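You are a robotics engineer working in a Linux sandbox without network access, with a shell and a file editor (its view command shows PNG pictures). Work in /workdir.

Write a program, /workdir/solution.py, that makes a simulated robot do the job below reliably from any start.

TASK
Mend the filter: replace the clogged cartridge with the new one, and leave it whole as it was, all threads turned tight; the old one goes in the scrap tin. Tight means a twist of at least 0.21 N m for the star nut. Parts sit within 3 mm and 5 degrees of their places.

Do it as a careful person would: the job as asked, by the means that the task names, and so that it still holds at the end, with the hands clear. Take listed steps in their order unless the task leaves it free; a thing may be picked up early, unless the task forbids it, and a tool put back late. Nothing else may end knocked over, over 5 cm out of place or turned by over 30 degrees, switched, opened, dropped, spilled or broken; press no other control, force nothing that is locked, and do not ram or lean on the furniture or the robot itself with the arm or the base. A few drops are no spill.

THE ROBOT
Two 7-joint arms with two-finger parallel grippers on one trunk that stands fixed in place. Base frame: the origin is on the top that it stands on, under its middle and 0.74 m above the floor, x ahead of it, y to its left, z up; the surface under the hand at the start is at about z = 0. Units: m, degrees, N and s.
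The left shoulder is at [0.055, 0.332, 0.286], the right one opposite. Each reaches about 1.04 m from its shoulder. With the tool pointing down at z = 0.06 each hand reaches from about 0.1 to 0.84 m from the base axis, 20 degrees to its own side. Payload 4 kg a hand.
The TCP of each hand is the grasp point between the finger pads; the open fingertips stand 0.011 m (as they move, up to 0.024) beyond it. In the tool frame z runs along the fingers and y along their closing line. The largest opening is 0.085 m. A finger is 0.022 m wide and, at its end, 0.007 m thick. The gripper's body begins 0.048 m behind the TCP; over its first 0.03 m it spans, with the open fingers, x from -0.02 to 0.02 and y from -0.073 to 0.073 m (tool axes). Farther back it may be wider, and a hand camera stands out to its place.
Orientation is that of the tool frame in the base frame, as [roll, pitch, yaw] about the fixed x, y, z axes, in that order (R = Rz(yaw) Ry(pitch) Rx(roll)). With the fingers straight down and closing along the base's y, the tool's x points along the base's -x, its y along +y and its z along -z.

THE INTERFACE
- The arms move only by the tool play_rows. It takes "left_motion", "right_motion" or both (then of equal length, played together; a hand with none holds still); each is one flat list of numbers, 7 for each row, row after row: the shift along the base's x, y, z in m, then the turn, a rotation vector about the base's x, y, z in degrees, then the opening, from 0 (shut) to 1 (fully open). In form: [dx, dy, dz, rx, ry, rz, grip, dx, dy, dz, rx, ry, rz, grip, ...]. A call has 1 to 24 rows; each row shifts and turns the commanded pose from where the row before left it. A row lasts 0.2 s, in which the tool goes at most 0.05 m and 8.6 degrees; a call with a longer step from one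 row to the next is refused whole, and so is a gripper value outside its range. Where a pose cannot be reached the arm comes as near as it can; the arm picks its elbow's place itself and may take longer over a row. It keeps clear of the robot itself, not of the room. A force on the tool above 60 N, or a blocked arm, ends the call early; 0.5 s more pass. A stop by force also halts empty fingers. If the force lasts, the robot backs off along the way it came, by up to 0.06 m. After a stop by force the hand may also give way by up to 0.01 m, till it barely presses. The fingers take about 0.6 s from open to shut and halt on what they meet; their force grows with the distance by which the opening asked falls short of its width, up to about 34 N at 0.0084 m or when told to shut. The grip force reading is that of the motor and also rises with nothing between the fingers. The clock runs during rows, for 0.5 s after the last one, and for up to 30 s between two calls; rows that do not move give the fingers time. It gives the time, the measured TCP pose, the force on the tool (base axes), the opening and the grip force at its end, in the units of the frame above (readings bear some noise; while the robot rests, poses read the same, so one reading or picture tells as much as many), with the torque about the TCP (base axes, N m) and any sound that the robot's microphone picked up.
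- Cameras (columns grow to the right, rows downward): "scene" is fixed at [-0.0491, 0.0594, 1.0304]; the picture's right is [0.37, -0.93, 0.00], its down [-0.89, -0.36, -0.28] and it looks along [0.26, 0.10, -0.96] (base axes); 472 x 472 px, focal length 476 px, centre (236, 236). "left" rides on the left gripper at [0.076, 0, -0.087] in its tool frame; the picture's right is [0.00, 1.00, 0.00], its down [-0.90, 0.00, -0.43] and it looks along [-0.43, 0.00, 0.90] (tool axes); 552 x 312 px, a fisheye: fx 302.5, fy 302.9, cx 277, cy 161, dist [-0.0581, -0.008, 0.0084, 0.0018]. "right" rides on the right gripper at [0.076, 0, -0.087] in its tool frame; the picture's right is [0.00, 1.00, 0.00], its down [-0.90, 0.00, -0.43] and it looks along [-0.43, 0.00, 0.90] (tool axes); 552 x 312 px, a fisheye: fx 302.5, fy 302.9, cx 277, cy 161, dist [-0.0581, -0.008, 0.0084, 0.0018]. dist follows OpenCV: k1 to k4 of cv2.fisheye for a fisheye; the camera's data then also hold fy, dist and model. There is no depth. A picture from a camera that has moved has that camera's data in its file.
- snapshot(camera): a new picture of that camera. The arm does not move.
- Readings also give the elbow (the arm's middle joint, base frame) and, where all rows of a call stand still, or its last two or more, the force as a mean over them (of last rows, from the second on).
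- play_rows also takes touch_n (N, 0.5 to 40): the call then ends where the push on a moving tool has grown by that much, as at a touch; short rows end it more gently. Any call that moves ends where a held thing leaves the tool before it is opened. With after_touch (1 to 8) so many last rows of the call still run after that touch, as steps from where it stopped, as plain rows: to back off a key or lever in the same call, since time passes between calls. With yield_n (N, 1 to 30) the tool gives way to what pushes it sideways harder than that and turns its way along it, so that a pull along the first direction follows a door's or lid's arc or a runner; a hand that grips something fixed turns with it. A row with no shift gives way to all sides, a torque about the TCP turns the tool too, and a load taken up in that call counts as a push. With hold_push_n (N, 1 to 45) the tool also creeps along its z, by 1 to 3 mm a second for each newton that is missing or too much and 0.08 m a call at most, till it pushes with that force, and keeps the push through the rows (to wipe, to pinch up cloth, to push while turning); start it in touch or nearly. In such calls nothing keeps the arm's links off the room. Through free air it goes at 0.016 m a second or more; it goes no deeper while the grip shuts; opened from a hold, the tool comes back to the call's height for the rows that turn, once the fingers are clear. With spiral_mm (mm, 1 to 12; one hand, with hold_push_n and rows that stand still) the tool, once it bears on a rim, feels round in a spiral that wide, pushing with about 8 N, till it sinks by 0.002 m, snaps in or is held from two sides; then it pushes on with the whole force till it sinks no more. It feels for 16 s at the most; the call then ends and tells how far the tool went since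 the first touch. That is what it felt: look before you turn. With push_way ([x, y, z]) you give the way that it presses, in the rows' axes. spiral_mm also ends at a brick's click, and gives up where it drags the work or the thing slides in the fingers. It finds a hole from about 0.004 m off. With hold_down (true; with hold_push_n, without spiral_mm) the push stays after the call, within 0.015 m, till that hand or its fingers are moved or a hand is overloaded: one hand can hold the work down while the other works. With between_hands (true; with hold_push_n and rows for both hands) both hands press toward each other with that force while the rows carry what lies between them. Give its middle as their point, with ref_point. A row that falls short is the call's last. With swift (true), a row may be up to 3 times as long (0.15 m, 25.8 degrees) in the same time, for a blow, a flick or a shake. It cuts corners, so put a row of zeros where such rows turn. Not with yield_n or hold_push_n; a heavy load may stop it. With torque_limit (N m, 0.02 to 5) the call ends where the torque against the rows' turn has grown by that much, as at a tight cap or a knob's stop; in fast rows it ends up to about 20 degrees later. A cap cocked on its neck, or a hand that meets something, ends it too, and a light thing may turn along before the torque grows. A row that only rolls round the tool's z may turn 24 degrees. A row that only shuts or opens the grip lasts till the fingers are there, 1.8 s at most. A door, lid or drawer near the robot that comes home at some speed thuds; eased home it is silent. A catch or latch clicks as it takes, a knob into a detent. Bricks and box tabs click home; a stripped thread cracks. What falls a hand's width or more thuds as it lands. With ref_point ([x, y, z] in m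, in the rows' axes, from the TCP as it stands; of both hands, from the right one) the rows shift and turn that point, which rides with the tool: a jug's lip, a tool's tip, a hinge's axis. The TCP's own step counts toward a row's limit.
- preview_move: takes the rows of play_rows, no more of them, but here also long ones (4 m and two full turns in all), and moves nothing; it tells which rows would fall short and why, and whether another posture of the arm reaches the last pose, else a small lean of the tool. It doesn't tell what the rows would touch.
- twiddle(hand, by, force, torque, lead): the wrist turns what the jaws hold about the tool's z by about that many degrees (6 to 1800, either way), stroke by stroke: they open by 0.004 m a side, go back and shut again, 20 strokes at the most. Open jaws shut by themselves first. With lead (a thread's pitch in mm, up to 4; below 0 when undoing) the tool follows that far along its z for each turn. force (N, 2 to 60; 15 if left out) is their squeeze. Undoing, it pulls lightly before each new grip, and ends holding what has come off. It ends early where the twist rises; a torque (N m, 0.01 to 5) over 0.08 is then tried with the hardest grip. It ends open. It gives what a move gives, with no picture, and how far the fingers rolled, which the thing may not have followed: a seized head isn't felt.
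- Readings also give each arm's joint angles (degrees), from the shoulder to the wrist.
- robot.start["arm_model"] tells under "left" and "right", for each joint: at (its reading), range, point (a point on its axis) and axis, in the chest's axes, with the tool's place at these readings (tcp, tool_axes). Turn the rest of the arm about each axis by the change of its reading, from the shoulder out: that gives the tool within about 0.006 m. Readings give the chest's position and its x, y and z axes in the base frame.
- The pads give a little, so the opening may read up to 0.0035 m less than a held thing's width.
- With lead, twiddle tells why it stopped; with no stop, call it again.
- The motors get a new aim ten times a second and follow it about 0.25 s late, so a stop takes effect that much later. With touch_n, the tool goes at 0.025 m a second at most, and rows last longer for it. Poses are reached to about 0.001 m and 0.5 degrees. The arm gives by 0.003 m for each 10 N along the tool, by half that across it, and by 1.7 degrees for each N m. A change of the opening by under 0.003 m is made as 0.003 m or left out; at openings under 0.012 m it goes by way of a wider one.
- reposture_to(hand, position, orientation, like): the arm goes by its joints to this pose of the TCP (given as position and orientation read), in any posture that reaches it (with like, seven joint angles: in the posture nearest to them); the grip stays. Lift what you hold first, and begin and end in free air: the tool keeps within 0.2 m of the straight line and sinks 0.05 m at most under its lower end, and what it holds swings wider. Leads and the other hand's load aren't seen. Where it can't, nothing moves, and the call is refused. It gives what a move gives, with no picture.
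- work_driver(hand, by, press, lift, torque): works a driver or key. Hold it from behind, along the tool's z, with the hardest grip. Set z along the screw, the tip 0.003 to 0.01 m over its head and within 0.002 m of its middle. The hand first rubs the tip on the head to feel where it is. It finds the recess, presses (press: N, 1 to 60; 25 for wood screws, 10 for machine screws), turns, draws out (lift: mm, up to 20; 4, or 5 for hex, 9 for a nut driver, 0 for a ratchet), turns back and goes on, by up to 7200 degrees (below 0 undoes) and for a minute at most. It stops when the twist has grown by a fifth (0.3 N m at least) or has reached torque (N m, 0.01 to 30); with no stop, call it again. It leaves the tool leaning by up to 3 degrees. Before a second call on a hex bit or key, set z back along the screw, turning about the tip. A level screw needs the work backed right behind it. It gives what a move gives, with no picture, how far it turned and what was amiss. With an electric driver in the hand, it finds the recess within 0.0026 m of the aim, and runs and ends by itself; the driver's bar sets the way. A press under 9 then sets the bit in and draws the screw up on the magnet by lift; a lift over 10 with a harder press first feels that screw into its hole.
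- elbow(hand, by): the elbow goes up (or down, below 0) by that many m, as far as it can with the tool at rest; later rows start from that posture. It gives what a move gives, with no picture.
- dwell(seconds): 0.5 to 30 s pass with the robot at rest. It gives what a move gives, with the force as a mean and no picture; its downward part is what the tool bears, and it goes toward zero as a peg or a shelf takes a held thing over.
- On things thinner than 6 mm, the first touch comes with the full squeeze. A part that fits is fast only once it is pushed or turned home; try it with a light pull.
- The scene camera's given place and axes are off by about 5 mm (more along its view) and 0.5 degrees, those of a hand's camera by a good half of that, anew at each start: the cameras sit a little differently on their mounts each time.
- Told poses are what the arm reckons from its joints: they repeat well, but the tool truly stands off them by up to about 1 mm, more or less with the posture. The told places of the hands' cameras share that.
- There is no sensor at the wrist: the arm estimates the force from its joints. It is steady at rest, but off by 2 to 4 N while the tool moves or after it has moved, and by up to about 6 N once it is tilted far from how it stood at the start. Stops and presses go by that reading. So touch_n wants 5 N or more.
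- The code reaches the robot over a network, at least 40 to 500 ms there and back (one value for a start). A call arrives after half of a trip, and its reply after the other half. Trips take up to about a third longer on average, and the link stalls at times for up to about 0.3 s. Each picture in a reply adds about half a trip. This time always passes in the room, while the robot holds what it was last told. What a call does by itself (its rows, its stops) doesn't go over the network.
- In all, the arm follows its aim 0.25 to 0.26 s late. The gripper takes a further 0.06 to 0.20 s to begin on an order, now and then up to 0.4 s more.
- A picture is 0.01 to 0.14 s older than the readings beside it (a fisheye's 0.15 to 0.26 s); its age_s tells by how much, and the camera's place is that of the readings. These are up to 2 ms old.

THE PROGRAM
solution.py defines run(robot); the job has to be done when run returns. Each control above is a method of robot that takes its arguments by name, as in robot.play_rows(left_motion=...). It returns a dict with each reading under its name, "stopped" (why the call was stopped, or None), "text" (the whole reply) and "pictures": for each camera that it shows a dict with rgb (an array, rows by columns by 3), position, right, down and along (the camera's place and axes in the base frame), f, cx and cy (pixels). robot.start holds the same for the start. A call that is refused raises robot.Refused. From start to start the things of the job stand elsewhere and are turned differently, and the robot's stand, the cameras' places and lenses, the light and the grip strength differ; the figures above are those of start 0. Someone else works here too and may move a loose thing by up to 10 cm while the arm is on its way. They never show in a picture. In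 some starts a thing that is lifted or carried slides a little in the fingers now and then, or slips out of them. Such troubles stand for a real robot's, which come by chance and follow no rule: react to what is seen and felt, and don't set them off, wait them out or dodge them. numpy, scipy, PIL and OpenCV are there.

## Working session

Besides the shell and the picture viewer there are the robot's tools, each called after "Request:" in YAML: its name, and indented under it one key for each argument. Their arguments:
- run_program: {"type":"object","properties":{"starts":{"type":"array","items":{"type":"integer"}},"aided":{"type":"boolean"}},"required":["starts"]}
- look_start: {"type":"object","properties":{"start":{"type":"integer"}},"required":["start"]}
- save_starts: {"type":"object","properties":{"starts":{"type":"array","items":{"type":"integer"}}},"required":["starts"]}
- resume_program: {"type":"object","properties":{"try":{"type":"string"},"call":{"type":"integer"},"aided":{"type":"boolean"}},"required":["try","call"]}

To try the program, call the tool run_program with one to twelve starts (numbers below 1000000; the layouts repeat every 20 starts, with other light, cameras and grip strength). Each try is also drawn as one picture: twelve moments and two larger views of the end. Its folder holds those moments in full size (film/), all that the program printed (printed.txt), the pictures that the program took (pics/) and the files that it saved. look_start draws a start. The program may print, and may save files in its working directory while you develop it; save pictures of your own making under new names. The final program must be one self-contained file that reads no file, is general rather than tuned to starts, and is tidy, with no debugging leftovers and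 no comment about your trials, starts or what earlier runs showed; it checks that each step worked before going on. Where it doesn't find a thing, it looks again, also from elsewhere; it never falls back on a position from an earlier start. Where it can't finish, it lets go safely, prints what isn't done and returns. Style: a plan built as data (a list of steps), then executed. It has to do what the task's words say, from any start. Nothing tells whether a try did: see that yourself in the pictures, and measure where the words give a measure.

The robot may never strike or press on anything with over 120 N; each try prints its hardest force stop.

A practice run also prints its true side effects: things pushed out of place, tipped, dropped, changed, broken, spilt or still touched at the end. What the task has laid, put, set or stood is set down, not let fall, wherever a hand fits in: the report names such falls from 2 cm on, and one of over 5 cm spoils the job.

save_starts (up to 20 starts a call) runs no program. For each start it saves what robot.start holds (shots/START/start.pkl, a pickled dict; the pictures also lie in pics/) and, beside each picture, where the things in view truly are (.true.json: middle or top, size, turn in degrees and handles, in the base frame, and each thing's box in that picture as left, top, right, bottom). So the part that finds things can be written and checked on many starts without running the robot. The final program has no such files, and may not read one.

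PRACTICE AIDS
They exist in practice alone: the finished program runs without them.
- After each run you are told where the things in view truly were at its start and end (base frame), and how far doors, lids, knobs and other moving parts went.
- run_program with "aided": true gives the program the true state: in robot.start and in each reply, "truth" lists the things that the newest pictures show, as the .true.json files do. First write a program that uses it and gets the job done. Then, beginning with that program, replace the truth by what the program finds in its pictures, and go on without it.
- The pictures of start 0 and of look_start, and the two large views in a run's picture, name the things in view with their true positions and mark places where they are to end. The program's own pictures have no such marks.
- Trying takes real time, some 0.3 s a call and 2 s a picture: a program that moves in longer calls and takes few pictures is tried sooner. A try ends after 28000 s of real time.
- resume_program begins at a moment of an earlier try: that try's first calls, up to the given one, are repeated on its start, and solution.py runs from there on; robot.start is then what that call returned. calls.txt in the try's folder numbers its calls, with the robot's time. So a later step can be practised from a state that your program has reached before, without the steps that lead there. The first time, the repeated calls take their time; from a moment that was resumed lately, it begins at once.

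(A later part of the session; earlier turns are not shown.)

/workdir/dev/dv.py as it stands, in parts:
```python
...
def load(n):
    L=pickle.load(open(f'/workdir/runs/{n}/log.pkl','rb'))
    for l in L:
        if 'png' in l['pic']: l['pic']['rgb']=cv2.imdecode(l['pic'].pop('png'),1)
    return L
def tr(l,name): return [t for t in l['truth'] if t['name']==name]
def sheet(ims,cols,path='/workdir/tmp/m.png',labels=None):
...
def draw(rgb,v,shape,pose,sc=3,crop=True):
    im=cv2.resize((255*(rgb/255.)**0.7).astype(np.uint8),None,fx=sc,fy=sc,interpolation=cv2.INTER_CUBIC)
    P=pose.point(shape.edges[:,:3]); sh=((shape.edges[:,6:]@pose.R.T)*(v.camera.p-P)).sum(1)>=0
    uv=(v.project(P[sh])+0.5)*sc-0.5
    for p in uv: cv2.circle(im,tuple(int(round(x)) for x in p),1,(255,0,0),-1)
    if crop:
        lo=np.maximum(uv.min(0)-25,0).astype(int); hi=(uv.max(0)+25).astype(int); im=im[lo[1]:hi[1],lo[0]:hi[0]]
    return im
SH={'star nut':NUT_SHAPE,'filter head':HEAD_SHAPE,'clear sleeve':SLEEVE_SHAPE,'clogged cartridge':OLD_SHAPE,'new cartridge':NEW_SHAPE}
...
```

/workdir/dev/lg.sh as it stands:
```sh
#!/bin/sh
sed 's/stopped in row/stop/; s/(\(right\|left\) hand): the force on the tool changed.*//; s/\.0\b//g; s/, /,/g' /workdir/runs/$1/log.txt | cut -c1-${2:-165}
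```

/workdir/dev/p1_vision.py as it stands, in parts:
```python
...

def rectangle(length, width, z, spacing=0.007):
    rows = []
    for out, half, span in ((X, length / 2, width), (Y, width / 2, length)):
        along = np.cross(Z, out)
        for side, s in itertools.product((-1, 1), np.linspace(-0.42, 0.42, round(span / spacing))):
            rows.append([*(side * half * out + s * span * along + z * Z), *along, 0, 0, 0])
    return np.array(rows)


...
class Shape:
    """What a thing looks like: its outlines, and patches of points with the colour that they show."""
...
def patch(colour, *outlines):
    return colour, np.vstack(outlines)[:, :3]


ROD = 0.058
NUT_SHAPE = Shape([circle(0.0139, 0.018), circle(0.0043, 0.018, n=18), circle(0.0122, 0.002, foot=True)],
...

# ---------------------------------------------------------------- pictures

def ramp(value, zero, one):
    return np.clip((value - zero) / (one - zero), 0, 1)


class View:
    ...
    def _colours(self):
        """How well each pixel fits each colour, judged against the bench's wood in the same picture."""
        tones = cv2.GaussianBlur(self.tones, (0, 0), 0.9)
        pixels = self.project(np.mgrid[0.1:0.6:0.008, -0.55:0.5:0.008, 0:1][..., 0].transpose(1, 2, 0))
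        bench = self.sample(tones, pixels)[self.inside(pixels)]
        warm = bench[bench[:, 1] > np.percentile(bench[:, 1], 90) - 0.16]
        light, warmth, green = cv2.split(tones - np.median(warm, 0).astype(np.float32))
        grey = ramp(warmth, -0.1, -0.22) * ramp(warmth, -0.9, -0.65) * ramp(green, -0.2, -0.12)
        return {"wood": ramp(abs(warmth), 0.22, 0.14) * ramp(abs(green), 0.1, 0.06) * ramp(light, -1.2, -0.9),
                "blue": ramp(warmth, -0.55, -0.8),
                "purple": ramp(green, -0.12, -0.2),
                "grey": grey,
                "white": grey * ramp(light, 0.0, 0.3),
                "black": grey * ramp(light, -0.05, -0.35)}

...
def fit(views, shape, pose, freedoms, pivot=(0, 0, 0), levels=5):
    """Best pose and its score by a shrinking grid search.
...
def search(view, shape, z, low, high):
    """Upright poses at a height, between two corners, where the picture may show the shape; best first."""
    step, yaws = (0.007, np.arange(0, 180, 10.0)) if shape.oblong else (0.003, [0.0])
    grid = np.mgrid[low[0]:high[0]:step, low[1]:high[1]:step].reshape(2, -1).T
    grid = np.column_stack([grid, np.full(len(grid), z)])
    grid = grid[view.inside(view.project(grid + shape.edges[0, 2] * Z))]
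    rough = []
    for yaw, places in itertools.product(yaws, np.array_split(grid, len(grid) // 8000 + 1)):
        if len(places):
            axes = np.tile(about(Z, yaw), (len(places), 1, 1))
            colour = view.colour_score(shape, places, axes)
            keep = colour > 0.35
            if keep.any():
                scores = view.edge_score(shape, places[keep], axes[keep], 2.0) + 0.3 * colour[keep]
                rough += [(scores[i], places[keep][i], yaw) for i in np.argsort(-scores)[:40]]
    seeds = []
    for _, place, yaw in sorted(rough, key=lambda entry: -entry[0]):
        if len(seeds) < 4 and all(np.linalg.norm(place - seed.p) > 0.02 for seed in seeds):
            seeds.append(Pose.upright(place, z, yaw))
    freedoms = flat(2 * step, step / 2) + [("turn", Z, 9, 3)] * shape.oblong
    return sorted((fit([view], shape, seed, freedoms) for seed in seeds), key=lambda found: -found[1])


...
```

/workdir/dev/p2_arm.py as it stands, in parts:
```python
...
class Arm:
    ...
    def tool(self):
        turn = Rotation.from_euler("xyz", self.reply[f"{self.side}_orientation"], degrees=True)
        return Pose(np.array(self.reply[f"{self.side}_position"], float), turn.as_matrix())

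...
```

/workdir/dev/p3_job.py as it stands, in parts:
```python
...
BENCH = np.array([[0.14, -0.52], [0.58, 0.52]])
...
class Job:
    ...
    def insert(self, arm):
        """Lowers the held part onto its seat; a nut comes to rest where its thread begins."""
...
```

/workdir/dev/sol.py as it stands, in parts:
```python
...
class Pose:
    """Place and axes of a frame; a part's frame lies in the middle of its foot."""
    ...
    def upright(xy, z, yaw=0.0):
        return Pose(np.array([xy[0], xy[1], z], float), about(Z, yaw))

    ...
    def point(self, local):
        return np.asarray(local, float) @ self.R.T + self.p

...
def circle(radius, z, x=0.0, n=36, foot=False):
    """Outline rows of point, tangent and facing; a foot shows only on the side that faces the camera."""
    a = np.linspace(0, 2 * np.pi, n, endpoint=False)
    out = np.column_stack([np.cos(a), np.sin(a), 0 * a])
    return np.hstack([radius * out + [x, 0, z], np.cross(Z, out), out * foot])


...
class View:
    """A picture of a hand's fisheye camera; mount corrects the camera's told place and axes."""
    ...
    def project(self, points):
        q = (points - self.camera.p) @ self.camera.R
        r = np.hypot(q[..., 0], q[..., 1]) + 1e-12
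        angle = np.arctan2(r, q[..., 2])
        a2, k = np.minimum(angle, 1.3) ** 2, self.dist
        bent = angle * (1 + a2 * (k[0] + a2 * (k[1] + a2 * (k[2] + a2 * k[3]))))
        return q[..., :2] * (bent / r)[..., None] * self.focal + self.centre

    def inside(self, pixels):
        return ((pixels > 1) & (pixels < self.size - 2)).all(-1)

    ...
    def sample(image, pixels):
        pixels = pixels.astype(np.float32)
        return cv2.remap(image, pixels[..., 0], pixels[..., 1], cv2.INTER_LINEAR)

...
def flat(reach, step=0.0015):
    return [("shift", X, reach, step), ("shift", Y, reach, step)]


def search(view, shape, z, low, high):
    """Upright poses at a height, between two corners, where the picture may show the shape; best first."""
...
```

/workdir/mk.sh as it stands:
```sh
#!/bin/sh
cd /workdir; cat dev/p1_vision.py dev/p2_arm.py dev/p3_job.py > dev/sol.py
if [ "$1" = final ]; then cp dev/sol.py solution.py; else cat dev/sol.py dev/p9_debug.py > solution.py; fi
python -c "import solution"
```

```bash
cd /workdir && head -60 runs/013_start32/log.txt | cut -c1-130; echo; cat runs/016_start35/log.txt | cut -c1-140; python - <<'E'
import pickle
s=pickle.load(open('shots/0/start.pkl','rb'))
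import json
print(s.keys())
print(s['arm_model']['right'])
E
```

```text
l [0.39 0.49 0.39] 0 err 0.0 q [-4, 7, 27, 84, -3, 90, -149] elb [0.11 0.34 0.7 ] t 0.0   
r [ 0.38 -0.01  0.35] 0 err 0.0 q [45, 19, 0, 76, 0, 86, 135] elb [ 0.16 -0.24  0.68] t 0.0   
r [ 0.28 -0.5   0.42] 0 err 0.0 q [66, -32, 58, 92, 27, 105, 176] elb [-0.02 -0.53  0.65] t 3.7   
l [0.31 0.1  0.26] 0 err 0.0 q [101, 51, 114, 109, -46, 95, -161] elb [0.01 0.   0.54] t 9.1   
l [0.31 0.1  0.26] -30 err 0.0 q [104, 44, 108, 109, -42, 88, -138] elb [0.   0.04 0.58] t 11.0   
l [0.31 0.1  0.26] 300 err 0.0 q [106, 37, 102, 109, -36, 82, -115] elb [0.   0.08 0.62] t 13.0   
l [0.31 0.1  0.26] 0 err 0.0 q [74, 8, 35, 109, -4, 65, 143] elb [0.08 0.27 0.7 ] t 22.7   
l [0.31 0.1  0.26] 60 err 0.0 q [80, 8, 44, 109, -6, 66, 86] elb [0.08 0.27 0.7 ] t 25.3   
l [0.31 0.1  0.26] 120 err 0.0 q [90, 10, 55, 109, -9, 66, 28] elb [0.07 0.25 0.7 ] t 27.8   
l [0.31 0.1  0.26] 180 err 0.0 q [98, 12, 66, 109, -12, 66, -27] elb [0.06 0.24 0.7 ] t 30.4   
l [0.31 0.1  0.26] 240 err 0.0 q [107, 20, 85, 109, -22, 70, -75] elb [0.03 0.18 0.68] t 33.1   
l [0.31 0.1  0.26] 300 err 0.0 q [107, 35, 101, 109, -35, 80, -117] elb [-0.    0.09  0.62] t 35.8   
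l [0.31 0.1  0.26] 240 err 0.0 q [106, 21, 84, 109, -22, 71, -74] elb [0.03 0.18 0.68] t 38.5   
l [0.31 0.1  0.26] 180 err 0.0 q [98, 12, 66, 109, -12, 66, -27] elb [0.06 0.24 0.7 ] t 41.1   
l [0.31 0.1  0.26] 120 err 0.0 q [88, 10, 53, 109, -8, 66, 28] elb [0.07 0.26 0.7 ] t 43.9   
l [0.31 0.1  0.26] 60 err 0.0 q [80, 8, 44, 109, -7, 65, 86] elb [0.08 0.27 0.7 ] t 46.4   
l [0.31 0.1  0.26] 0 err 0.0 q [74, 8, 37, 109, -5, 65, 144] elb [0.08 0.27 0.7 ] t 49.2   
l [ 0.31 -0.15  0.26] 90 err 0.0 q [87, 39, 49, 70, -29, 84, 48] elb [0.08 0.06 0.61] t 52.7   
l [ 0.31 -0.15  0.26] 180 err 0.0 q [94, 46, 69, 70, -42, 90, -32] elb [0.05 0.02 0.57] t 56.1   
l [ 0.31 -0.15  0.26] 270 err 0.0 q [97, 54, 86, 70, -55, 99, -115] elb [ 0.03 -0.01  0.53] t 59.6   
l [ 0.31 -0.15  0.26] 180 err 0.0 q [94, 46, 69, 70, -42, 90, -32] elb [0.05 0.02 0.57] t 63.2   
l [ 0.31 -0.15  0.26] 90 err 0.0 q [87, 39, 49, 70, -29, 83, 48] elb [0.08 0.06 0.61] t 66.5   
l [ 0.31 -0.15  0.26] 0 err 0.0 q [78, 35, 28, 69, -16, 79, 129] elb [0.12 0.09 0.63] t 69.9   
l [0.28 0.4  0.31] 0 err 0.0 q [69, -30, 54, 116, 24, 84, 158] elb [-0.01  0.52  0.65] t 74.0   
l [0.28 0.4  0.31] 90 err 0.0 q [38, -16, 42, 116, 11, 77, 90] elb [-0.02  0.4   0.69] t 77.5   
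l [0.28 0.4  0.31] 180 err 0.0 q [16, -12, 26, 116, 6, 76, 9] elb [-0.02  0.36  0.7 ] t 80.9   
l [0.28 0.4  0.31] 270 err 0.0 q [-1, -11, 13, 115, 3, 75, -76] elb [-0.02  0.33  0.7 ] t 84.5   
l [0.28 0.4  0.31] 180 err 0.0 q [15, -12, 26, 116, 6, 75, 9] elb [-0.02  0.36  0.7 ] t 88.0   
l [0.28 0.4  0.31] 90 err 0.0 q [38, -16, 42, 116, 11, 77, 90] elb [-0.03  0.41  0.69] t 91.4   
l [0.28 0.4  0.31] 90 err 0.0 q [23, -13, 32, 116, 8, 76, 96] elb [-0.02  0.37  0.7 ] t 93.0 elbow  
l [0.25 0.42 0.42] 90 err 0.0 q [22, -19, 30, 98, 10, 98, 97] elb [-0.06  0.39  0.68] t 94.5   
r [0.31 0.1  0.26] 0 err 0.0 q [77, 29, 28, 79, -14, 75, 132] elb [ 0.11 -0.13  0.65] t 98.7   
r [0.31 0.1  0.26] -90 err 0.0 q [89, 33, 50, 80, -26, 78, 52] elb [ 0.07 -0.1   0.64] t 102.3   
r [0.31 0.1  0.26] -180 err 0.0 q [98, 42, 73, 80, -40, 86, -26] elb [ 0.03 -0.04  0.59] t 105.7   
r [0.31 0.1  0.26] -270 err 0.0 q [100, 53, 92, 81, -54, 97, -107] elb [0.01 0.01 0.53] t 109.2   
r [0.31 0.1  0.26] -180 err 0.0 q [98, 42, 73, 80, -40, 86, -27] elb [ 0.03 -0.04  0.6 ] t 112.9   
r [0.31 0.1  0.26] -90 err 0.0 q [89, 33, 51, 80, -26, 79, 52] elb [ 0.07 -0.09  0.63] t 116.2   
r [0.31 0.1  0.26] 0 err 0.0 q [78, 29, 30, 80, -14, 75, 133] elb [ 0.11 -0.13  0.65] t 119.8   
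r [0.4  0.15 0.31] -150 err 0.0 q [75, 47, 59, 48, -40, 100, -5] elb [ 0.15 -0.03  0.57] t 125.0   
r [0.45 0.2  0.31] -150 err 0.0 q [55, 62, 66, 2, -65, 117, -23] elb [ 0.28 -0.03  0.48] t 127.3   
r [0.44 0.2  0.31] -150 err 0.0 q [56, 62, 66, 2, -65, 117, -24] elb [ 0.28 -0.03  0.48] t 128.6   
r [0.45 0.23 0.2 ] -150 err 0.0 q [68, 66, 67, 28, -59, 101, -11] elb [0.22 0.02 0.45] t 130.6   
r [ 0.31 -0.2   0.31] -150 err 0.0 q [114, 24, 117, 110, -22, 82, 39] elb [ 0.   -0.16  0.67] t 134.2   
r [ 0.31 -0.2   0.22] -270 err 0.0 q [86, 59, 123, 122, -47, 97, -41] elb [0.1  0.03 0.49] t 138.6   
r [ 0.31 -0.2   0.22] -180 err 0.0 q [98, 37, 108, 123, -36, 74, 26] elb [ 0.04 -0.07  0.62] t 142.1   
r [ 0.31 -0.2   0.22] -90 err 0.0 q [105, 11, 90, 123, -14, 58, 82] elb [ 0.05 -0.24  0.7 ] t 145.4   
r [ 0.31 -0.2   0.22] 0 err 0.0 q [90, 3, 68, 123, -4, 56, 160] elb [ 0.07 -0.3   0.71] t 149.0   

[ 0.31  -0.108  0.222] -105 q [162, -46, 81, 114, 46, 80, -20] [ 0.35 -0.41  0.58] 940.1   
[ 0.31  -0.108  0.31 ] -105 q [159, -41, 73, 103, 39, 92, -15] [ 0.32 -0.42  0.61] 941.5   
[ 0.31  -0.108  0.31 ] -105 q [158, -9, 110, 103, 9, 75, 25] [ 0.12 -0.34  0.7 ] 944.1 elbow  
[ 0.311 -0.024  0.31 ] -90 q [175, -32, 94, 93, 32, 85, 3] [ 0.28 -0.34  0.64] 946.0   
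[ 0.31  -0.14   0.311] -90 q [144, -31, 74, 106, 30, 84, 10] [ 0.24 -0.45  0.65] 947.3   
[ 0.311 -0.14   0.31 ] 20 q [165, -60, 54, 106, 48, 111, 87] [ 0.41 -0.41  0.5 ] 949.5 roll  
[ 0.311 -0.14   0.31 ] -280 q [99, 47, 121, 106, -40, 100, -81] [ 0.02 -0.02  0.57] 954.0 roll  
[ 0.311 -0.14   0.31 ] 20 q [124, 0, 90, 106, 0, 74, 161] [ 0.07 -0.32  0.71] 959.1 roll  
[ 0.31 -0.14  0.31] -280 q [87, 62, 134, 106, -46, 117, -64] [0.1  0.04 0.48] 964.3 roll  
[ 0.311 -0.14   0.311] -90 q [123, 6, 95, 106, -6, 75, 59] [ 0.04 -0.28  0.7 ] 971.0   
[ 0.31  -0.14   0.312] -95 q [57, 1, 21, 105, -1, 74, 50] [ 0.07 -0.32  0.71] 976.0 rep  
[0.31  0.008 0.309] -126 q [66, 16, 16, 88, -4, 77, 5] [ 0.11 -0.23  0.69] 977.9   
[ 0.301 -0.4    0.309] -196 q [42, -13, 47, 114, 10, 76, -14] [-0.  -0.4  0.7] 981.6   
[ 0.27  -0.459  0.309] -212 q [34, -16, 51, 114, 13, 76, -19] [-0.03 -0.4   0.69] 983.0   
[ 0.452 -0.298  0.309] -176 q [42, 15, 48, 93, -11, 77, 13] [ 0.15 -0.26  0.69] 985.1   
[ 0.31  -0.108  0.31 ] -138 q [66, 4, 27, 102, -2, 74, 3] [ 0.08 -0.3   0.7 ] 987.9   
[ 0.311 -0.108  0.309] 20 q [-18, 14, -72, 100, 14, 75, 143] [ 0.15 -0.37  0.7 ] 991.2 roll  
[ 0.311 -0.107  0.31 ] -280 q [107, 38, 110, 103, -35, 91, -94] [-0.   -0.08  0.62] 996.4 roll  
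[ 0.31  -0.107  0.309] 20 q [-22, 23, -87, 100, 24, 79, 130] [ 0.2  -0.4   0.68] 1002.5 roll  
[ 0.31  -0.107  0.31 ] -280 q [112, 26, 102, 104, -26, 83, -107] [ 0.   -0.15  0.66] 1007.8 roll  
dict_keys(['stopped', 'text', 'time_s', 'left_position', 'left_orientation', 'left_contact_force', 'left_ft_torque', 'left_width', 'left_finger_force', 'left_joint angles', 'left_elbow', 'right_position', 'right_orientation', 'right_contact_force', 'right_ft_torque', 'right_width', 'right_finger_force', 'right_joint angles', 'right_elbow', 'chest position', 'chest axes', 'pictures', 'arm_model'])
{'at': [39.7, 13.16, -0.84, 70.62, 0.14, 96.23, 139.55], 'range': [[-175.0, 175.0], [-126.0, 126.0], [-175.0, 175.0], [2.0, 145.0], [-175.0, 175.0], [-117.0, 117.0], [-175.0, 175.0]], 'point': [[0.06, -0.33, -0.1283], [0.0634, -0.3341, 0.0], [0.1044, -0.3084, 0.2049], [0.1371, -0.273, 0.4098], [0.2905, -0.1336, 0.4323], [0.3705, -0.0651, 0.4438], [0.3703, -0.0649, 0.2764]], 'axis': [[0.0, 0.0, 1.0], [-0.6387, 0.7694, 0.0], [-0.1752, -0.1455, -0.9737], [-0.6496, 0.7603, 0.0033], [-0.756, -0.6455, -0.1083], [-0.6494, 0.7605, 0.0009], [0.0008, -0.0005, 1.0]], 'slides': [False, False, False, False, False, False, False], 'tcp': [0.3702, -0.0648, 0.1343], 'tool_axes': [[-1.0, -0.0008, 0.0008], [-0.0008, 1.0, 0.0005], [-0.0008, 0.0005, -1.0]]}
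```

```bash
cd /workdir/dev && cat > ../tmp/a.py <<'E'
import sys; sys.path.insert(0,'/workdir/dev')
from dv import *
RUNS=['014_start32','014_start33','014_start35','014_start36','012_start34']
NM={'head':'filter head','sleeve':'clear sleeve'}
for n in RUNS:
    L=load(n); out=[]; nl=[]
    for i,l in enumerate(L):
        if not l['mount'].any(): continue
        if l['load']:
            name=NM.get(l['load'],'star nut' if 'nut' in l['load'] else l['load'])
            T=tr(l,name)
            if T:
                t=min(T,key=lambda t:np.linalg.norm(np.array(t['centre'])-l['p']))
                loc=(np.array(t['centre'])-l['p'])@l['R']
                s='%d %s %s %s'%(i,name.split()[-1][:4],np.round(loc*1000).astype(int).tolist(),t['tilt'])
                if len(out)<22: out.append(s)
        v=None
        for t in tr(l,'star nut'):
            if t['tilt']>10: continue
            v=v or View(l['pic'],l['mount'])
            P=Pose.upright(t['centre'],t['centre'][2]-0.009)
            px=v.project(P.point(circle(0.009,0.018,n=8)[:,:3]))
            if not v.inside(px).all() or np.linalg.norm(P.xy-l['p'][:2])>0.05: continue
            tones = cv2.GaussianBlur(v.tones, (0, 0), 0.9)
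            pixels = v.project(np.mgrid[0.1:0.6:0.008, -0.55:0.5:0.008, 0:1][..., 0].transpose(1, 2, 0))
            bench = v.sample(tones, pixels)[v.inside(pixels)]
            warm = bench[bench[:, 1] > np.percentile(bench[:, 1], 90) - 0.16]
            nl.append(np.median(v.sample(tones,px[None])[0],0)-np.median(warm,0))
    nl=np.array(nl)
    print(n,'; '.join(out)); print('   nut tones min',nl.min(0),'max',nl.max(0),len(nl))
E
python ../tmp/a.py; cd ..; sh dev/lg.sh 014_start35 | grep -n -B6 -A6 "slipped" | head -50 | cut -c1-170
```

```text
014_start32 19 nut [2, 0, 20] 1; 20 nut [3, 0, 19] 1; 25 nut [-1, 0, 19] 0; 26 nut [0, 0, 19] 0; 27 nut [0, 0, 19] 0; 28 nut [-1, 0, 19] 0; 29 nut [0, 0, 18] 0; 30 nut [0, 0, 18] 0; 31 nut [0, 0, 18] 1; 32 nut [0, -1, 18] 0; 33 nut [0, 0, 18] 0; 34 nut [0, 0, 18] 0; 35 nut [0, -1, 18] 0; 36 nut [0, 0, 18] 0; 37 nut [0, 0, 19] 0; 38 nut [-1, 0, 18] 0; 39 nut [-1, 0, 18] 0; 40 nut [0, 0, 18] 0; 41 nut [0, 0, 18] 0; 42 nut [0, 0, 17] 0; 43 nut [0, 0, 18] 0; 44 nut [-1, 0, 18] 1
   nut tones min [-1.1  -0.44 -0.05] max [-0.31 -0.19 -0.03] 59
014_start33 19 nut [2, 0, 20] 2; 20 nut [2, 0, 20] 2; 25 nut [1, 0, 18] 0; 26 nut [1, -1, 19] 1; 31 head [0, 0, 8] 0; 32 head [0, 0, 7] 0; 37 slee [1, 0, 53] 0; 38 slee [0, 0, 54] 0; 43 cart [0, 0, 55] 0; 44 cart [1, 0, 54] 0; 49 cart [0, 0, 54] 0; 50 cart [1, 0, 54] 0; 54 slee [1, 0, 53] 0; 55 slee [2, -1, 52] 0; 59 head [0, 0, 8] 0; 60 head [0, 0, 8] 0; 80 nut [0, 0, 19] 0; 81 nut [0, 0, 18] 0; 85 nut [1, 0, 19] 0; 86 nut [2, 0, 19] 0
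   nut tones min [-1.12 -0.47 -0.06] max [ 0.19 -0.23 -0.03] 38
014_start35 19 nut [3, 0, 21] 7; 20 nut [3, 0, 21] 7; 25 nut [0, 0, 17] 1; 26 nut [0, 0, 18] 0; 31 head [-1, 0, 8] 0; 32 head [-1, -1, 7] 0; 37 slee [1, 1, 53] 0; 38 slee [0, 0, 52] 0; 43 cart [0, 0, 54] 0; 44 cart [0, 0, 55] 0; 49 cart [1, 0, 53] 0; 50 cart [0, 0, 53] 1; 60 slee [0, 0, 53] 0; 61 slee [0, 0, 54] 0; 67 head [0, 1, 8] 0; 68 head [0, 0, 7] 0; 72 nut [0, 0, 19] 0; 73 nut [0, 0, 18] 0; 77 nut [1, 0, 19] 0; 78 nut [0, 0, 19] 0
   nut tones min [-1.11 -0.46 -0.06] max [-0.23 -0.23 -0.03] 22
014_start36 19 nut [-1, 0, 20] 0; 20 nut [0, 0, 20] 1; 25 nut [-2, 0, 19] 0; 26 nut [-1, 0, 18] 1; 31 head [0, 0, 7] 0; 32 head [-1, 0, 7] 0; 37 slee [1, 0, 53] 0; 38 slee [0, 1, 53] 0; 43 cart [-1, -1, 54] 0; 44 cart [0, -1, 54] 1; 49 cart [-1, 0, 52] 0; 50 cart [-1, -1, 52] 0; 54 slee [0, 0, 53] 0; 55 slee [0, 0, 53] 0; 59 head [0, 0, 7] 0; 60 head [-1, 0, 7] 0
   nut tones min [-1.11 -0.42 -0.05] max [-0.05 -0.18 -0.01] 92
012_start34 19 nut [0, 0, 18] 2; 20 nut [0, 0, 19] 1; 25 nut [0, 0, 18] 0; 26 nut [-1, 0, 18] 0; 31 head [0, 0, 7] 0
   nut tones min [-1.24 -0.41 -0.05] max [-0.32 -0.15 -0.01] 12
97-take ['sleeve'] #223 536s
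98-  grasp right 150 0
99-  sight[51] sleeve True [0.84,0.14] [296,-394,0] err [0.3,0.6,0] tilt 0/0
100-  sight[52] sleeve True [0.79,0.2,0.12,0.16] [296,-395,0] err [0.3,0.4,0] tilt 0/0
101-   #234 553s r {'touch_n': 10} [296.7,-394.5,108] F [1.2,0,0.2] Tz 0.24 w 0.0851  
102-   #237 557s r {} [296.3,-394.6,179.4] F [1,-0.2,0.2] Tz 0 w 0 stop 6 (right hand): the held thing left the tool; the commanded pose is now the measured one 
103:TROUBLE #237 557s the sleeve slipped out of the fingers
104-free_hands [] #237 557s
105-take ['sleeve'] #238 560s
106-  grasp right 150 0
107-  sight[54] sleeve True [0.85,0.27,0.11] [296,-394,0] err [0,0.2,0] tilt 0/0
108-  sight[55] sleeve True [0.79,0.22,0.13,0.09] [296,-394,0] err [0,-0,0] tilt 0/0
109-   #247 571s r {'touch_n': 10} [296.1,-394.6,108.3] F [0.4,-1.2,1] Tz 0.12 w 0.0851  
110-   #250 575s r {} [296.4,-393.8,186] F [1.4,0.3,-0.8] Tz -0.07 w 0 stop 6 (right hand): the held thing left the tool; the commanded pose is now the measured one 
111:TROUBLE #250 575s the sleeve slipped out of the fingers
112-free_hands [] #250 575s
113-take ['sleeve'] #251 578s
114-  grasp right 150 0
115-  sight[57] sleeve True [0.86,0.27,0.15] [296,-393,0] err [0.1,0.6,0] tilt 0/0
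116-  sight[58] sleeve True [0.79,0.18,0.13,0.1] [296,-394,0] err [-0.3,0.2,0] tilt 0/0
117-   #259 588s r {'touch_n': 10} [295.7,-393.9,107.7] F [1.8,-0.7,1.7] Tz 0.22 w 0.0848  
```

```bash
cd /workdir/dev && python - <<'E'
s=open('p1_vision.py').read()
a=s.index('ROD = 0.058'); b=s.index('# ---------------------------------------------------------------- pictures')
s=s[:a]+'''ROD = 0.058   # from the filter's middle to each of its threaded rods
NUT_SHAPE = Shape([circle(0.014, 0.0178), circle(0.004, 0.018, n=18), circle(0.0134, 0.0045, foot=True)],
                  [patch("black", circle(0.009, 0.018, n=8)), patch("not black", circle(0.023, 0.009, n=12))])
PLATE = [rectangle(0.143, 0.061, 0.0165), circle(0.0118, 0.0356, n=24)]
PLATE_PAINT = patch("blue", rectangle(0.08, 0.048, 0.017, 0.025))
HEAD_SHAPE = Shape(PLATE + [circle(0.0052, 0.017, x, n=14) for x in (-ROD, ROD)], [PLATE_PAINT], True)
CLOSED_SHAPE = Shape(PLATE + [circle(r, 0.035, x, n=18) for x in (-ROD, ROD) for r in (0.004, 0.014)],
                     [PLATE_PAINT, patch("black", *[circle(0.009, 0.035, x, n=4) for x in (-ROD, ROD)])], True)
SLEEVE_SHAPE = Shape([circle(0.0293, 0.11), circle(0.0248, 0.11), circle(0.029, 0.0, foot=True)],
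                     [patch("grey", circle(0.027, 0.11, n=12))])
CARTRIDGE = [circle(0.0192, 0.0973), circle(0.0076, 0.096, n=24), circle(0.02, 0.001, foot=True)]
NEW_SHAPE = Shape(CARTRIDGE, [patch("white", circle(0.014, 0.097, n=8))])
OLD_SHAPE = Shape(CARTRIDGE, [patch("purple", circle(0.014, 0.097, n=8))])
TIN_SHAPE = Shape([rectangle(0.159, 0.129, 0.04)],
                  [patch("grey", rectangle(0.14, 0.11, 0.04, 0.04)),
                   patch("wood", rectangle(0.2, 0.17, 0.02, 0.05))], True)


'''+s[b:]
s=s.replace('''        return {"wood"''','''        black = grey * ramp(light, 0.45, 0.15)
        return {"wood"''').replace('''"black": grey * ramp(light, -0.05, -0.35)}''','''"black": black,
                "not black": 1 - black}''')
s=s.replace('''    step, yaws = (0.007, np.arange(0, 180, 10.0)) if shape.oblong else (0.003, [0.0])
''','''    pixel = (view.camera.p[2] - z - shape.edges[0, 2]) / view.focal[0]
    step, yaws = (5 * pixel, np.arange(0, 180, 10.0)) if shape.oblong else (2.3 * pixel, [0.0])
''')
open('p1_vision.py','w').write(s)
E
cd ..; ./mk.sh; cat > tmp/hold.py <<'E'
import sys; sys.path.insert(0,'/workdir/dev')
from dv import *
RUNS=sys.argv[1:] or ['014_start32','014_start33','014_start35','014_start36','012_start34']
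NM={'head':'filter head','sleeve':'clear sleeve'}
HT={'star nut':.018,'filter head':.037,'clear sleeve':.11,'clogged cartridge':.097,'new cartridge':.097}
R={}
for n in RUNS:
    L=load(n); c=0
    for i,l in enumerate(L):
        if not l['load'] or 'check_hold' not in l['tag']: continue
        c+=1
        if c>20: break
        name=NM.get(l['load'],'star nut' if 'nut' in l['load'] else l['load'])
        T=tr(l,name)
        if not T: continue
        t=min(T,key=lambda t:np.linalg.norm(np.array(t['centre'])-l['p'])); h=HT[name]
        v=View(l['pic'],l['mount']); tool=Pose(l['p'],l['R']); x,y,z=tool.R.T
        P0=Pose.upright(t['centre'],t['centre'][2]-h/2,t['yaw']); sh=SH[name]; top=(0,0,h)
        p1,s1=fit([v],sh,P0,[("shift",x,0.004,0.001),("shift",y,0.002,0.001)])
        ray=p1.point(top)-v.camera.p; ray/=np.linalg.norm(ray)
        p2,s2=fit([v],sh,p1,[("shift",x,0.021,0.0015),("shift",ray,0.02,0.004),("turn",y,21,3)],top)
        p3,s3=fit([v],sh,p1,[("shift",x,0.021,0.0015),("shift",ray,0.02,0.004)],top)
        def e(p): 
            d=(p.p-P0.p)@tool.R*1000; return [d[0],d[2],np.degrees(np.arcsin(p.R[:,2]@x))]
        R.setdefault(name,[]).append([s1,e(p1)[0],s2-s1,*e(p2),s3-s1,*e(p3)[:2],t['tilt']])
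print('cols: s1 ex | ds ex ez tilt | ds ex ez | true tilt')
for k,r in R.items():
    r=np.array(r); print(k,len(r)); print('  min',r.min(0)); print('  med',np.median(r,0)); print('  max',r.max(0))
E
python tmp/hold.py
```

```text
cols: s1 ex | ds ex ez tilt | ds ex ez | true tilt
star nut 44
  min [ 0.52 -1.87  0.   -1.84 -1.69 -5.45  0.   -2.4  -2.25  0.  ]
  med [ 0.79 -0.72  0.   -0.58 -0.2   0.57  0.   -0.49 -0.39  0.  ]
  max [0.85 0.56 0.04 1.4  1.2  4.24 0.01 1.95 1.58 7.  ]
filter head 13
  min [ 0.59 -0.62  0.   -0.29 -0.73 -0.57  0.   -0.46 -0.54  0.  ]
  med [ 0.68  0.    0.    0.01 -0.   -0.09  0.    0.    0.17  0.  ]
  max [0.69 0.81 0.02 0.78 0.72 0.65 0.02 0.67 0.72 0.  ]
clear sleeve 12
  min [ 0.68 -0.94  0.   -3.47 -0.95 -0.69  0.   -1.11 -1.14  0.  ]
  med [ 0.74 -0.38  0.01 -1.02 -0.    0.33  0.   -0.19 -0.18  0.  ]
  max [0.78 0.06 0.03 0.37 0.74 1.51 0.03 0.23 0.57 0.  ]
clogged cartridge 6
  min [ 0.7  -1.19  0.   -3.25  0.2  -0.76  0.   -2.77  0.2   0.  ]
  med [ 0.74 -0.16  0.02 -0.43  1.53 -0.35  0.02 -0.68  1.26  0.  ]
  max [ 0.78  0.88  0.04 -0.07  1.91  0.47  0.03 -0.39  2.1   1.  ]
new cartridge 6
  min [ 0.65 -0.81  0.   -6.17  0.39 -0.49  0.   -1.12 -0.59  0.  ]
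  med [ 0.7  -0.47  0.01 -2.74  1.04  1.02  0.   -0.47  0.48  0.  ]
  max [ 0.74  0.56  0.07 -0.53  1.73  3.1   0.01  0.07  0.58  1.  ]
```

```bash
cd /workdir && cat > tmp/srch.py <<'E'
import sys; sys.path.insert(0,'/workdir/dev')
from dv import *
name=sys.argv[1]; RUNS=sys.argv[2:] or ['014_start32','014_start33','014_start35','014_start36','012_start34']
SH['scrap tin']=TIN_SHAPE
HT={'star nut':.018,'filter head':.037,'clear sleeve':.11,'clogged cartridge':.097,'new cartridge':.097,'scrap tin':.04}
true=[];false=[];miss=[]
for n in RUNS:
    L=load(n); last=None; M={l['hand']:l['mount'] for l in L if l['mount'].any()}
    for i,l in enumerate(L[:95]):
        key=(tuple(np.round(l['p'],2)),l['load'])
        if key==last or (i>30 and i%3 and n in('014_start32',)) or (i>66 and n=='014_start36') or l['hand'] not in M: continue
        last=key
        T=[t for t in tr(l,name) if t['centre'][2]-HT[name]/2<0.003 and t['tilt']<5]
        v=View(l['pic'],M[l['hand']])
        if l['p'][2]<HT[name]+0.02: continue
        F=search(v,SH[name],0.0,*BENCH); got=set()
        for p,s in F:
            d=[np.linalg.norm(p.xy-t['centre'][:2]) for t in T]
            if d and min(d)<0.008: true.append((round(s,2),n[-2:],i,round(min(d)*1000,1))); got.add(int(np.argmin(d)))
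            else: false.append((round(s,2),n[-2:],i,np.round(p.xy,2).tolist(),round(min(d+[1])*1000)))
        for k,t in enumerate(T):
            if k not in got and np.linalg.norm(np.array(t['centre'][:2])-l['p'][:2])<0.1: miss.append((n[-2:],i,l['load']))
print(name,'true',len(true),sorted(true)[:8],'median',np.median([t[0] for t in true]))
print(' false',sorted(false)[::-1][:8]); print(' miss',miss[:12])
E
(python tmp/srch.py 'star nut' > tmp/o1.txt; python tmp/srch.py 'new cartridge' >> tmp/o1.txt) & (python tmp/srch.py 'scrap tin' > tmp/o2.txt;  python tmp/srch.py 'clear sleeve' >> tmp/o2.txt); wait; cat tmp/o1.txt tmp/o2.txt | sed 's/np.float64//g'
```

```text
star nut true 184 [(0.29, '35', 44, (6.3)), (0.31, '35', 45, (7.0)), (0.4, '36', 42, (1.0)), (0.44, '32', 22, (1.8)), (0.53, '33', 41, (1.4)), (0.53, '33', 42, (0.4)), (0.54, '35', 28, (1.5)), (0.55, '36', 53, (1.6))] median 0.73
 false [(0.71, '34', 3, [0.52, -0.05], 1000), (0.67, '36', 54, [0.37, -0.13], 312), (0.64, '35', 30, [0.31, -0.02], 195), (0.63, '36', 43, [0.55, 0.1], 193), (0.63, '36', 40, [0.55, 0.1], 193), (0.63, '36', 1, [0.59, 0.04], 1000), (0.62, '34', 10, [0.53, -0.08], 1000), (0.62, '33', 30, [0.31, -0.12], 154)]
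 miss [('36', 38, 'sleeve'), ('36', 52, None)]
new cartridge true 128 [(0.38, '36', 39, (1.2)), (0.41, '36', 41, (1.3)), (0.44, '33', 12, (1.5)), (0.44, '36', 42, (1.4)), (0.45, '32', 13, (0.9)), (0.46, '36', 19, (1.9)), (0.47, '33', 26, (2.1)), (0.47, '36', 6, (1.8))] median 0.76
 false [(0.7, '35', 62, [0.28, -0.0], 1000), (0.69, '36', 45, [0.39, 0.05], 199), (0.69, '36', 44, [0.39, 0.05], 199), (0.69, '33', 45, [0.34, -0.1], 154), (0.69, '33', 44, [0.34, -0.1], 153), (0.68, '35', 50, [0.31, -0.04], 1000), (0.68, '35', 43, [0.31, -0.04], 267), (0.67, '36', 54, [0.36, -0.04], 1000)]
 miss []
scrap tin true 64 [(0.29, '32', 21, (2.7)), (0.29, '32', 30, (2.3)), (0.29, '32', 39, (2.1)), (0.29, '32', 48, (2.8)), (0.32, '36', 43, (5.7)), (0.34, '33', 62, (2.3)), (0.34, '33', 64, (1.3)), (0.34, '33', 68, (1.4))] median 0.57
 false [(0.69, '34', 3, [0.25, 0.26], 1000), (0.69, '33', 49, [0.42, 0.18], 1000), (0.69, '33', 49, [0.42, 0.18], 1000), (0.69, '33', 46, [0.42, 0.18], 1000), (0.69, '33', 46, [0.42, 0.18], 1000), (0.68, '34', 19, [0.25, 0.26], 1000), (0.68, '32', 3, [0.22, 0.35], 10), (0.67, '35', 49, [0.27, 0.12], 1000)]
 miss []
clear sleeve true 19 [(0.45, '33', 40, (1.2)), (0.53, '35', 49, (3.5)), (0.54, '36', 40, (2.4)), (0.55, '36', 45, (6.6)), (0.82, '35', 52, (0.5)), (0.82, '35', 55, (0.1)), (0.83, '35', 58, (0.4)), (0.85, '36', 52, (0.2))] median 0.86
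 false [(0.75, '35', 34, [0.31, -0.06], 1000), (0.74, '33', 34, [0.31, -0.16], 1000), (0.71, '36', 34, [0.36, -0.01], 1000), (0.67, '35', 33, [0.28, -0.01], 1000), (0.66, '35', 32, [0.28, -0.01], 1000), (0.65, '36', 49, [0.17, -0.25], 495), (0.63, '36', 50, [0.36, -0.17], 405), (0.63, '33', 50, [0.31, -0.31], 349)]
 miss []
```

```bash
cd /workdir && cat > tmp/a.py <<'E'
import sys; sys.path.insert(0,'/workdir/dev')
from dv import *
ims=[]
for n,i in (('014_start33',44),('014_start35',44),('014_start36',44),('014_start33',45),('014_start32',0),('014_start36',0)):
    L=load(n); l=L[i]; M={l['hand']:l['mount'] for l in L if l['mount'].any()}; v=View(l['pic'],M[l['hand']]); t=tr(l,'scrap tin')[0]
    P=Pose.upright(t['centre'],0,t['yaw']); p,s=fit([v],TIN_SHAPE,P,flat(0.006)+[('turn',Z,3,1.5)]); print(n,i,t['size'],round(s,2))
    im=draw(l['pic']['rgb'],v,TIN_SHAPE,p,3); ims.append(im[:430,:430])
sheet(ims,3)
E
python tmp/a.py
```

```text
014_start33 44 [0.16, 0.13, 0.04] 0.61
014_start35 44 [0.16, 0.13, 0.04] 0.66
014_start36 44 [0.16, 0.13, 0.04] 0.58
014_start33 45 [0.16, 0.13, 0.04] 0.77Traceback (most recent call last):
  File "/workdir/tmp/a.py", line 5, in <module>
    L=load(n); l=L[i]; M={l['hand']:l['mount'] for l in L if l['mount'].any()}; v=View(l['pic'],M[l['hand']]); t=tr(l,'scrap tin')[0]
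                                                                                                ~^^^^^^^^^^^
KeyError: 'left'
```

View /workdir/tmp/m.png

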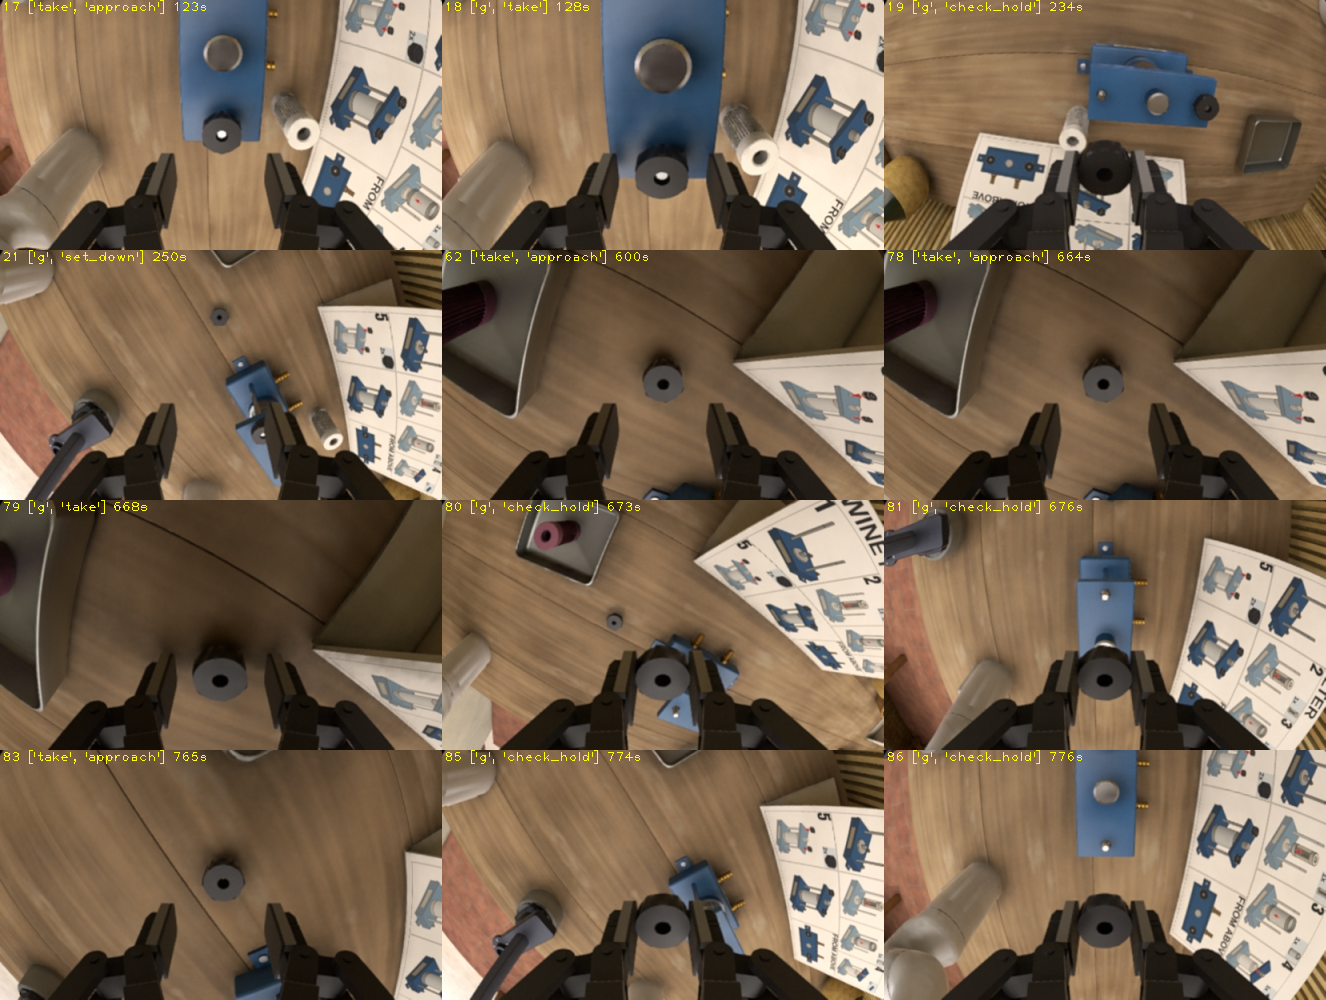

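```bash
cd /workdir && sed -i "s/M\[l\['hand'\]\])/M.get(l['hand'],l['mount']))/; s/im\[:430,:430\]/im[:380,:400]/" tmp/a.py && python tmp/a.py
```

```text
014_start33 44 [0.16, 0.13, 0.04] 0.61
014_start35 44 [0.16, 0.13, 0.04] 0.66
014_start36 44 [0.16, 0.13, 0.04] 0.58
014_start33 45 [0.16, 0.13, 0.04] 0.77
014_start32 0 [0.16, 0.13, 0.04] 0.54
014_start36 0 [0.16, 0.13, 0.04] 0.69
```

View /workdir/tmp/m.png

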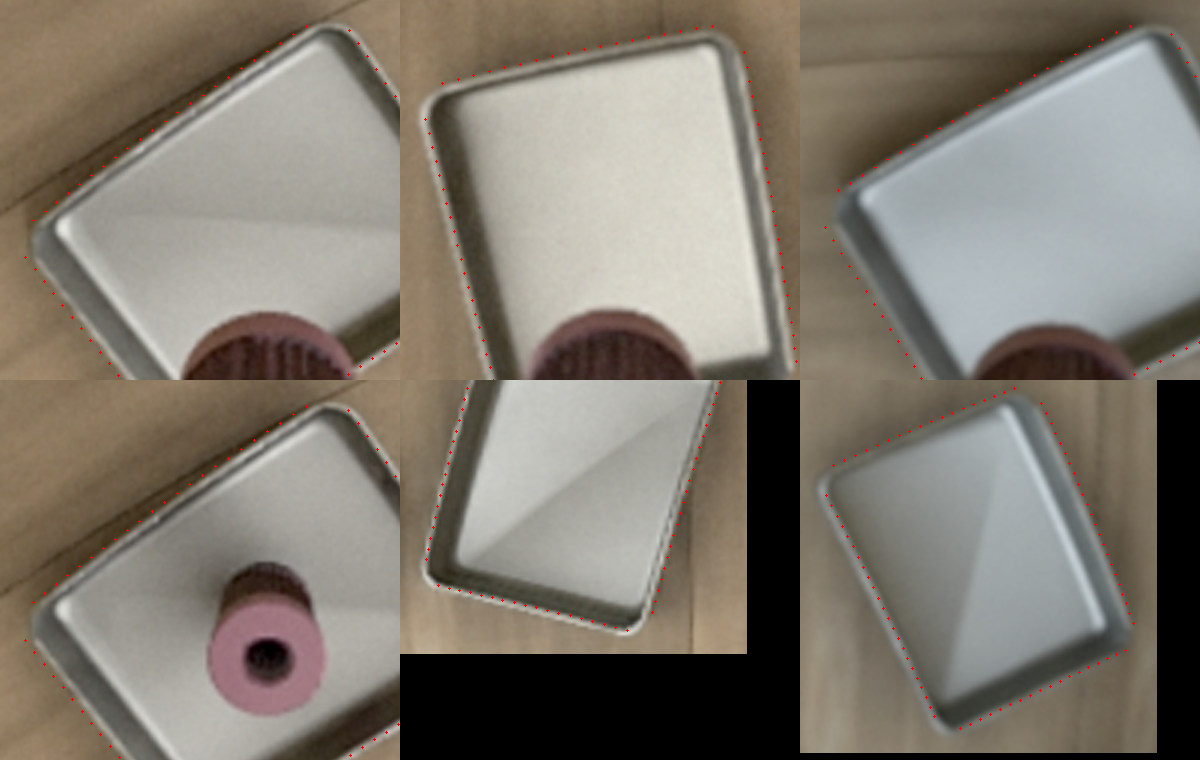

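```bash
cd /workdir/dev && python - <<'E'
s=open('p1_vision.py').read()
s=s.replace('''def rectangle(length, width, z, spacing=0.007):
    rows = []''','''def rectangle(length, width, z, spacing=0.007, floor=False):
    """Outline rows like those of a circle; the edge of a floor shows only from the inner side of its wall."""
    rows = []''').replace("rows.append([*(side * half * out + s * span * along + z * Z), *along, 0, 0, 0])","rows.append([*(side * half * out + s * span * along + z * Z), *along, *(-side * out * floor)])")
open('p1_vision.py','w').write(s)
E
cd ..; ./mk.sh; cat > tmp/a.py <<'E'
import sys; sys.path.insert(0,'/workdir/dev')
from dv import *
V=[]
for n,I in (('014_start33',(0,1,44,45)),('014_start35',(0,1,44,45)),('014_start36',(0,1,44,45)),('014_start32',(0,1))):
  L=load(n); M={l['hand']:l['mount'] for l in L if l['mount'].any()}
  for i in I:
    l=L[i]; v=View(l['pic'],M.get(l['hand'],l['mount'])); t=tr(l,'scrap tin')
    if t: V.append((v,Pose.upright(t[0]['centre'],0,t[0]['yaw'])))
for rim in (0.0,-0.002):
  for d,z in ((None,0),(0.006,0.004),(0.008,0.004),(0.01,0.004),(0.012,0.004),(0.014,0.004)):
    o=[rectangle(0.159+rim, 0.129+rim, 0.04)]+([rectangle(0.16-d,0.13-d,z,floor=True)] if d else [])
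    sh=Shape(o,TIN_SHAPE.patches,True); S=[fit([v],sh,P,flat(0.003)+[('turn',Z,1.5,1.5)])[1] for v,P in V]
    print(rim,d,np.round(np.mean(S),3),np.round(S,2))
E
python tmp/a.py
```

```text
0.0 None 0.704 [0.82 0.61 0.77 0.84 0.72 0.66 0.77 0.69 0.58 0.74 0.54]
0.0 0.006 0.699 [0.78 0.53 0.75 0.84 0.77 0.61 0.78 0.72 0.6  0.77 0.53]
0.0 0.008 0.702 [0.82 0.56 0.75 0.86 0.77 0.6  0.76 0.74 0.56 0.76 0.54]
0.0 0.01 0.726 [0.84 0.6  0.79 0.88 0.77 0.64 0.8  0.74 0.59 0.78 0.55]
0.0 0.012 0.74 [0.85 0.62 0.81 0.88 0.8  0.67 0.82 0.74 0.6  0.79 0.55]
0.0 0.014 0.739 [0.86 0.62 0.81 0.88 0.81 0.67 0.82 0.74 0.6  0.78 0.54]
-0.002 None 0.775 [0.89 0.7  0.87 0.89 0.8  0.72 0.87 0.74 0.64 0.81 0.6 ]
-0.002 0.006 0.742 [0.84 0.57 0.83 0.88 0.78 0.65 0.84 0.76 0.64 0.82 0.56]
-0.002 0.008 0.748 [0.87 0.63 0.82 0.9  0.81 0.64 0.82 0.77 0.61 0.8  0.57]
-0.002 0.01 0.77 [0.89 0.66 0.85 0.91 0.81 0.68 0.86 0.78 0.63 0.82 0.58]
-0.002 0.012 0.784 [0.9  0.68 0.87 0.91 0.85 0.7  0.88 0.77 0.64 0.83 0.58]
-0.002 0.014 0.782 [0.9  0.67 0.87 0.91 0.86 0.71 0.87 0.76 0.64 0.82 0.58]
```

```bash
cd /workdir && sed -i 's/for rim in (0.0,-0.002)/for rim in (-0.002,-0.003,-0.004,-0.005)/; s/for d,z in ((None,0),.*/for d,z in ((None,0),):/' tmp/a.py && python tmp/a.py && cd dev && python - <<'E'
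s=open('p1_vision.py').read()
s=s.replace('''def rectangle(length, width, z, spacing=0.007, floor=False):
    """Outline rows like those of a circle; the edge of a floor shows only from the inner side of its wall."""
    rows = []''','''def rectangle(length, width, z, spacing=0.007):
    rows = []''').replace("rows.append([*(side * half * out + s * span * along + z * Z), *along, *(-side * out * floor)])","rows.append([*(side * half * out + s * span * along + z * Z), *along, 0, 0, 0])")
open('p1_vision.py','w').write(s)
E
```

```text
-0.002 None 0.775 [0.89 0.7  0.87 0.89 0.8  0.72 0.87 0.74 0.64 0.81 0.6 ]
-0.003 None 0.778 [0.89 0.7  0.88 0.92 0.8  0.71 0.87 0.74 0.65 0.81 0.6 ]
-0.004 None 0.76 [0.86 0.67 0.84 0.93 0.73 0.69 0.84 0.72 0.65 0.82 0.6 ]
-0.005 None 0.749 [0.83 0.65 0.85 0.92 0.78 0.63 0.81 0.68 0.67 0.83 0.59]
```

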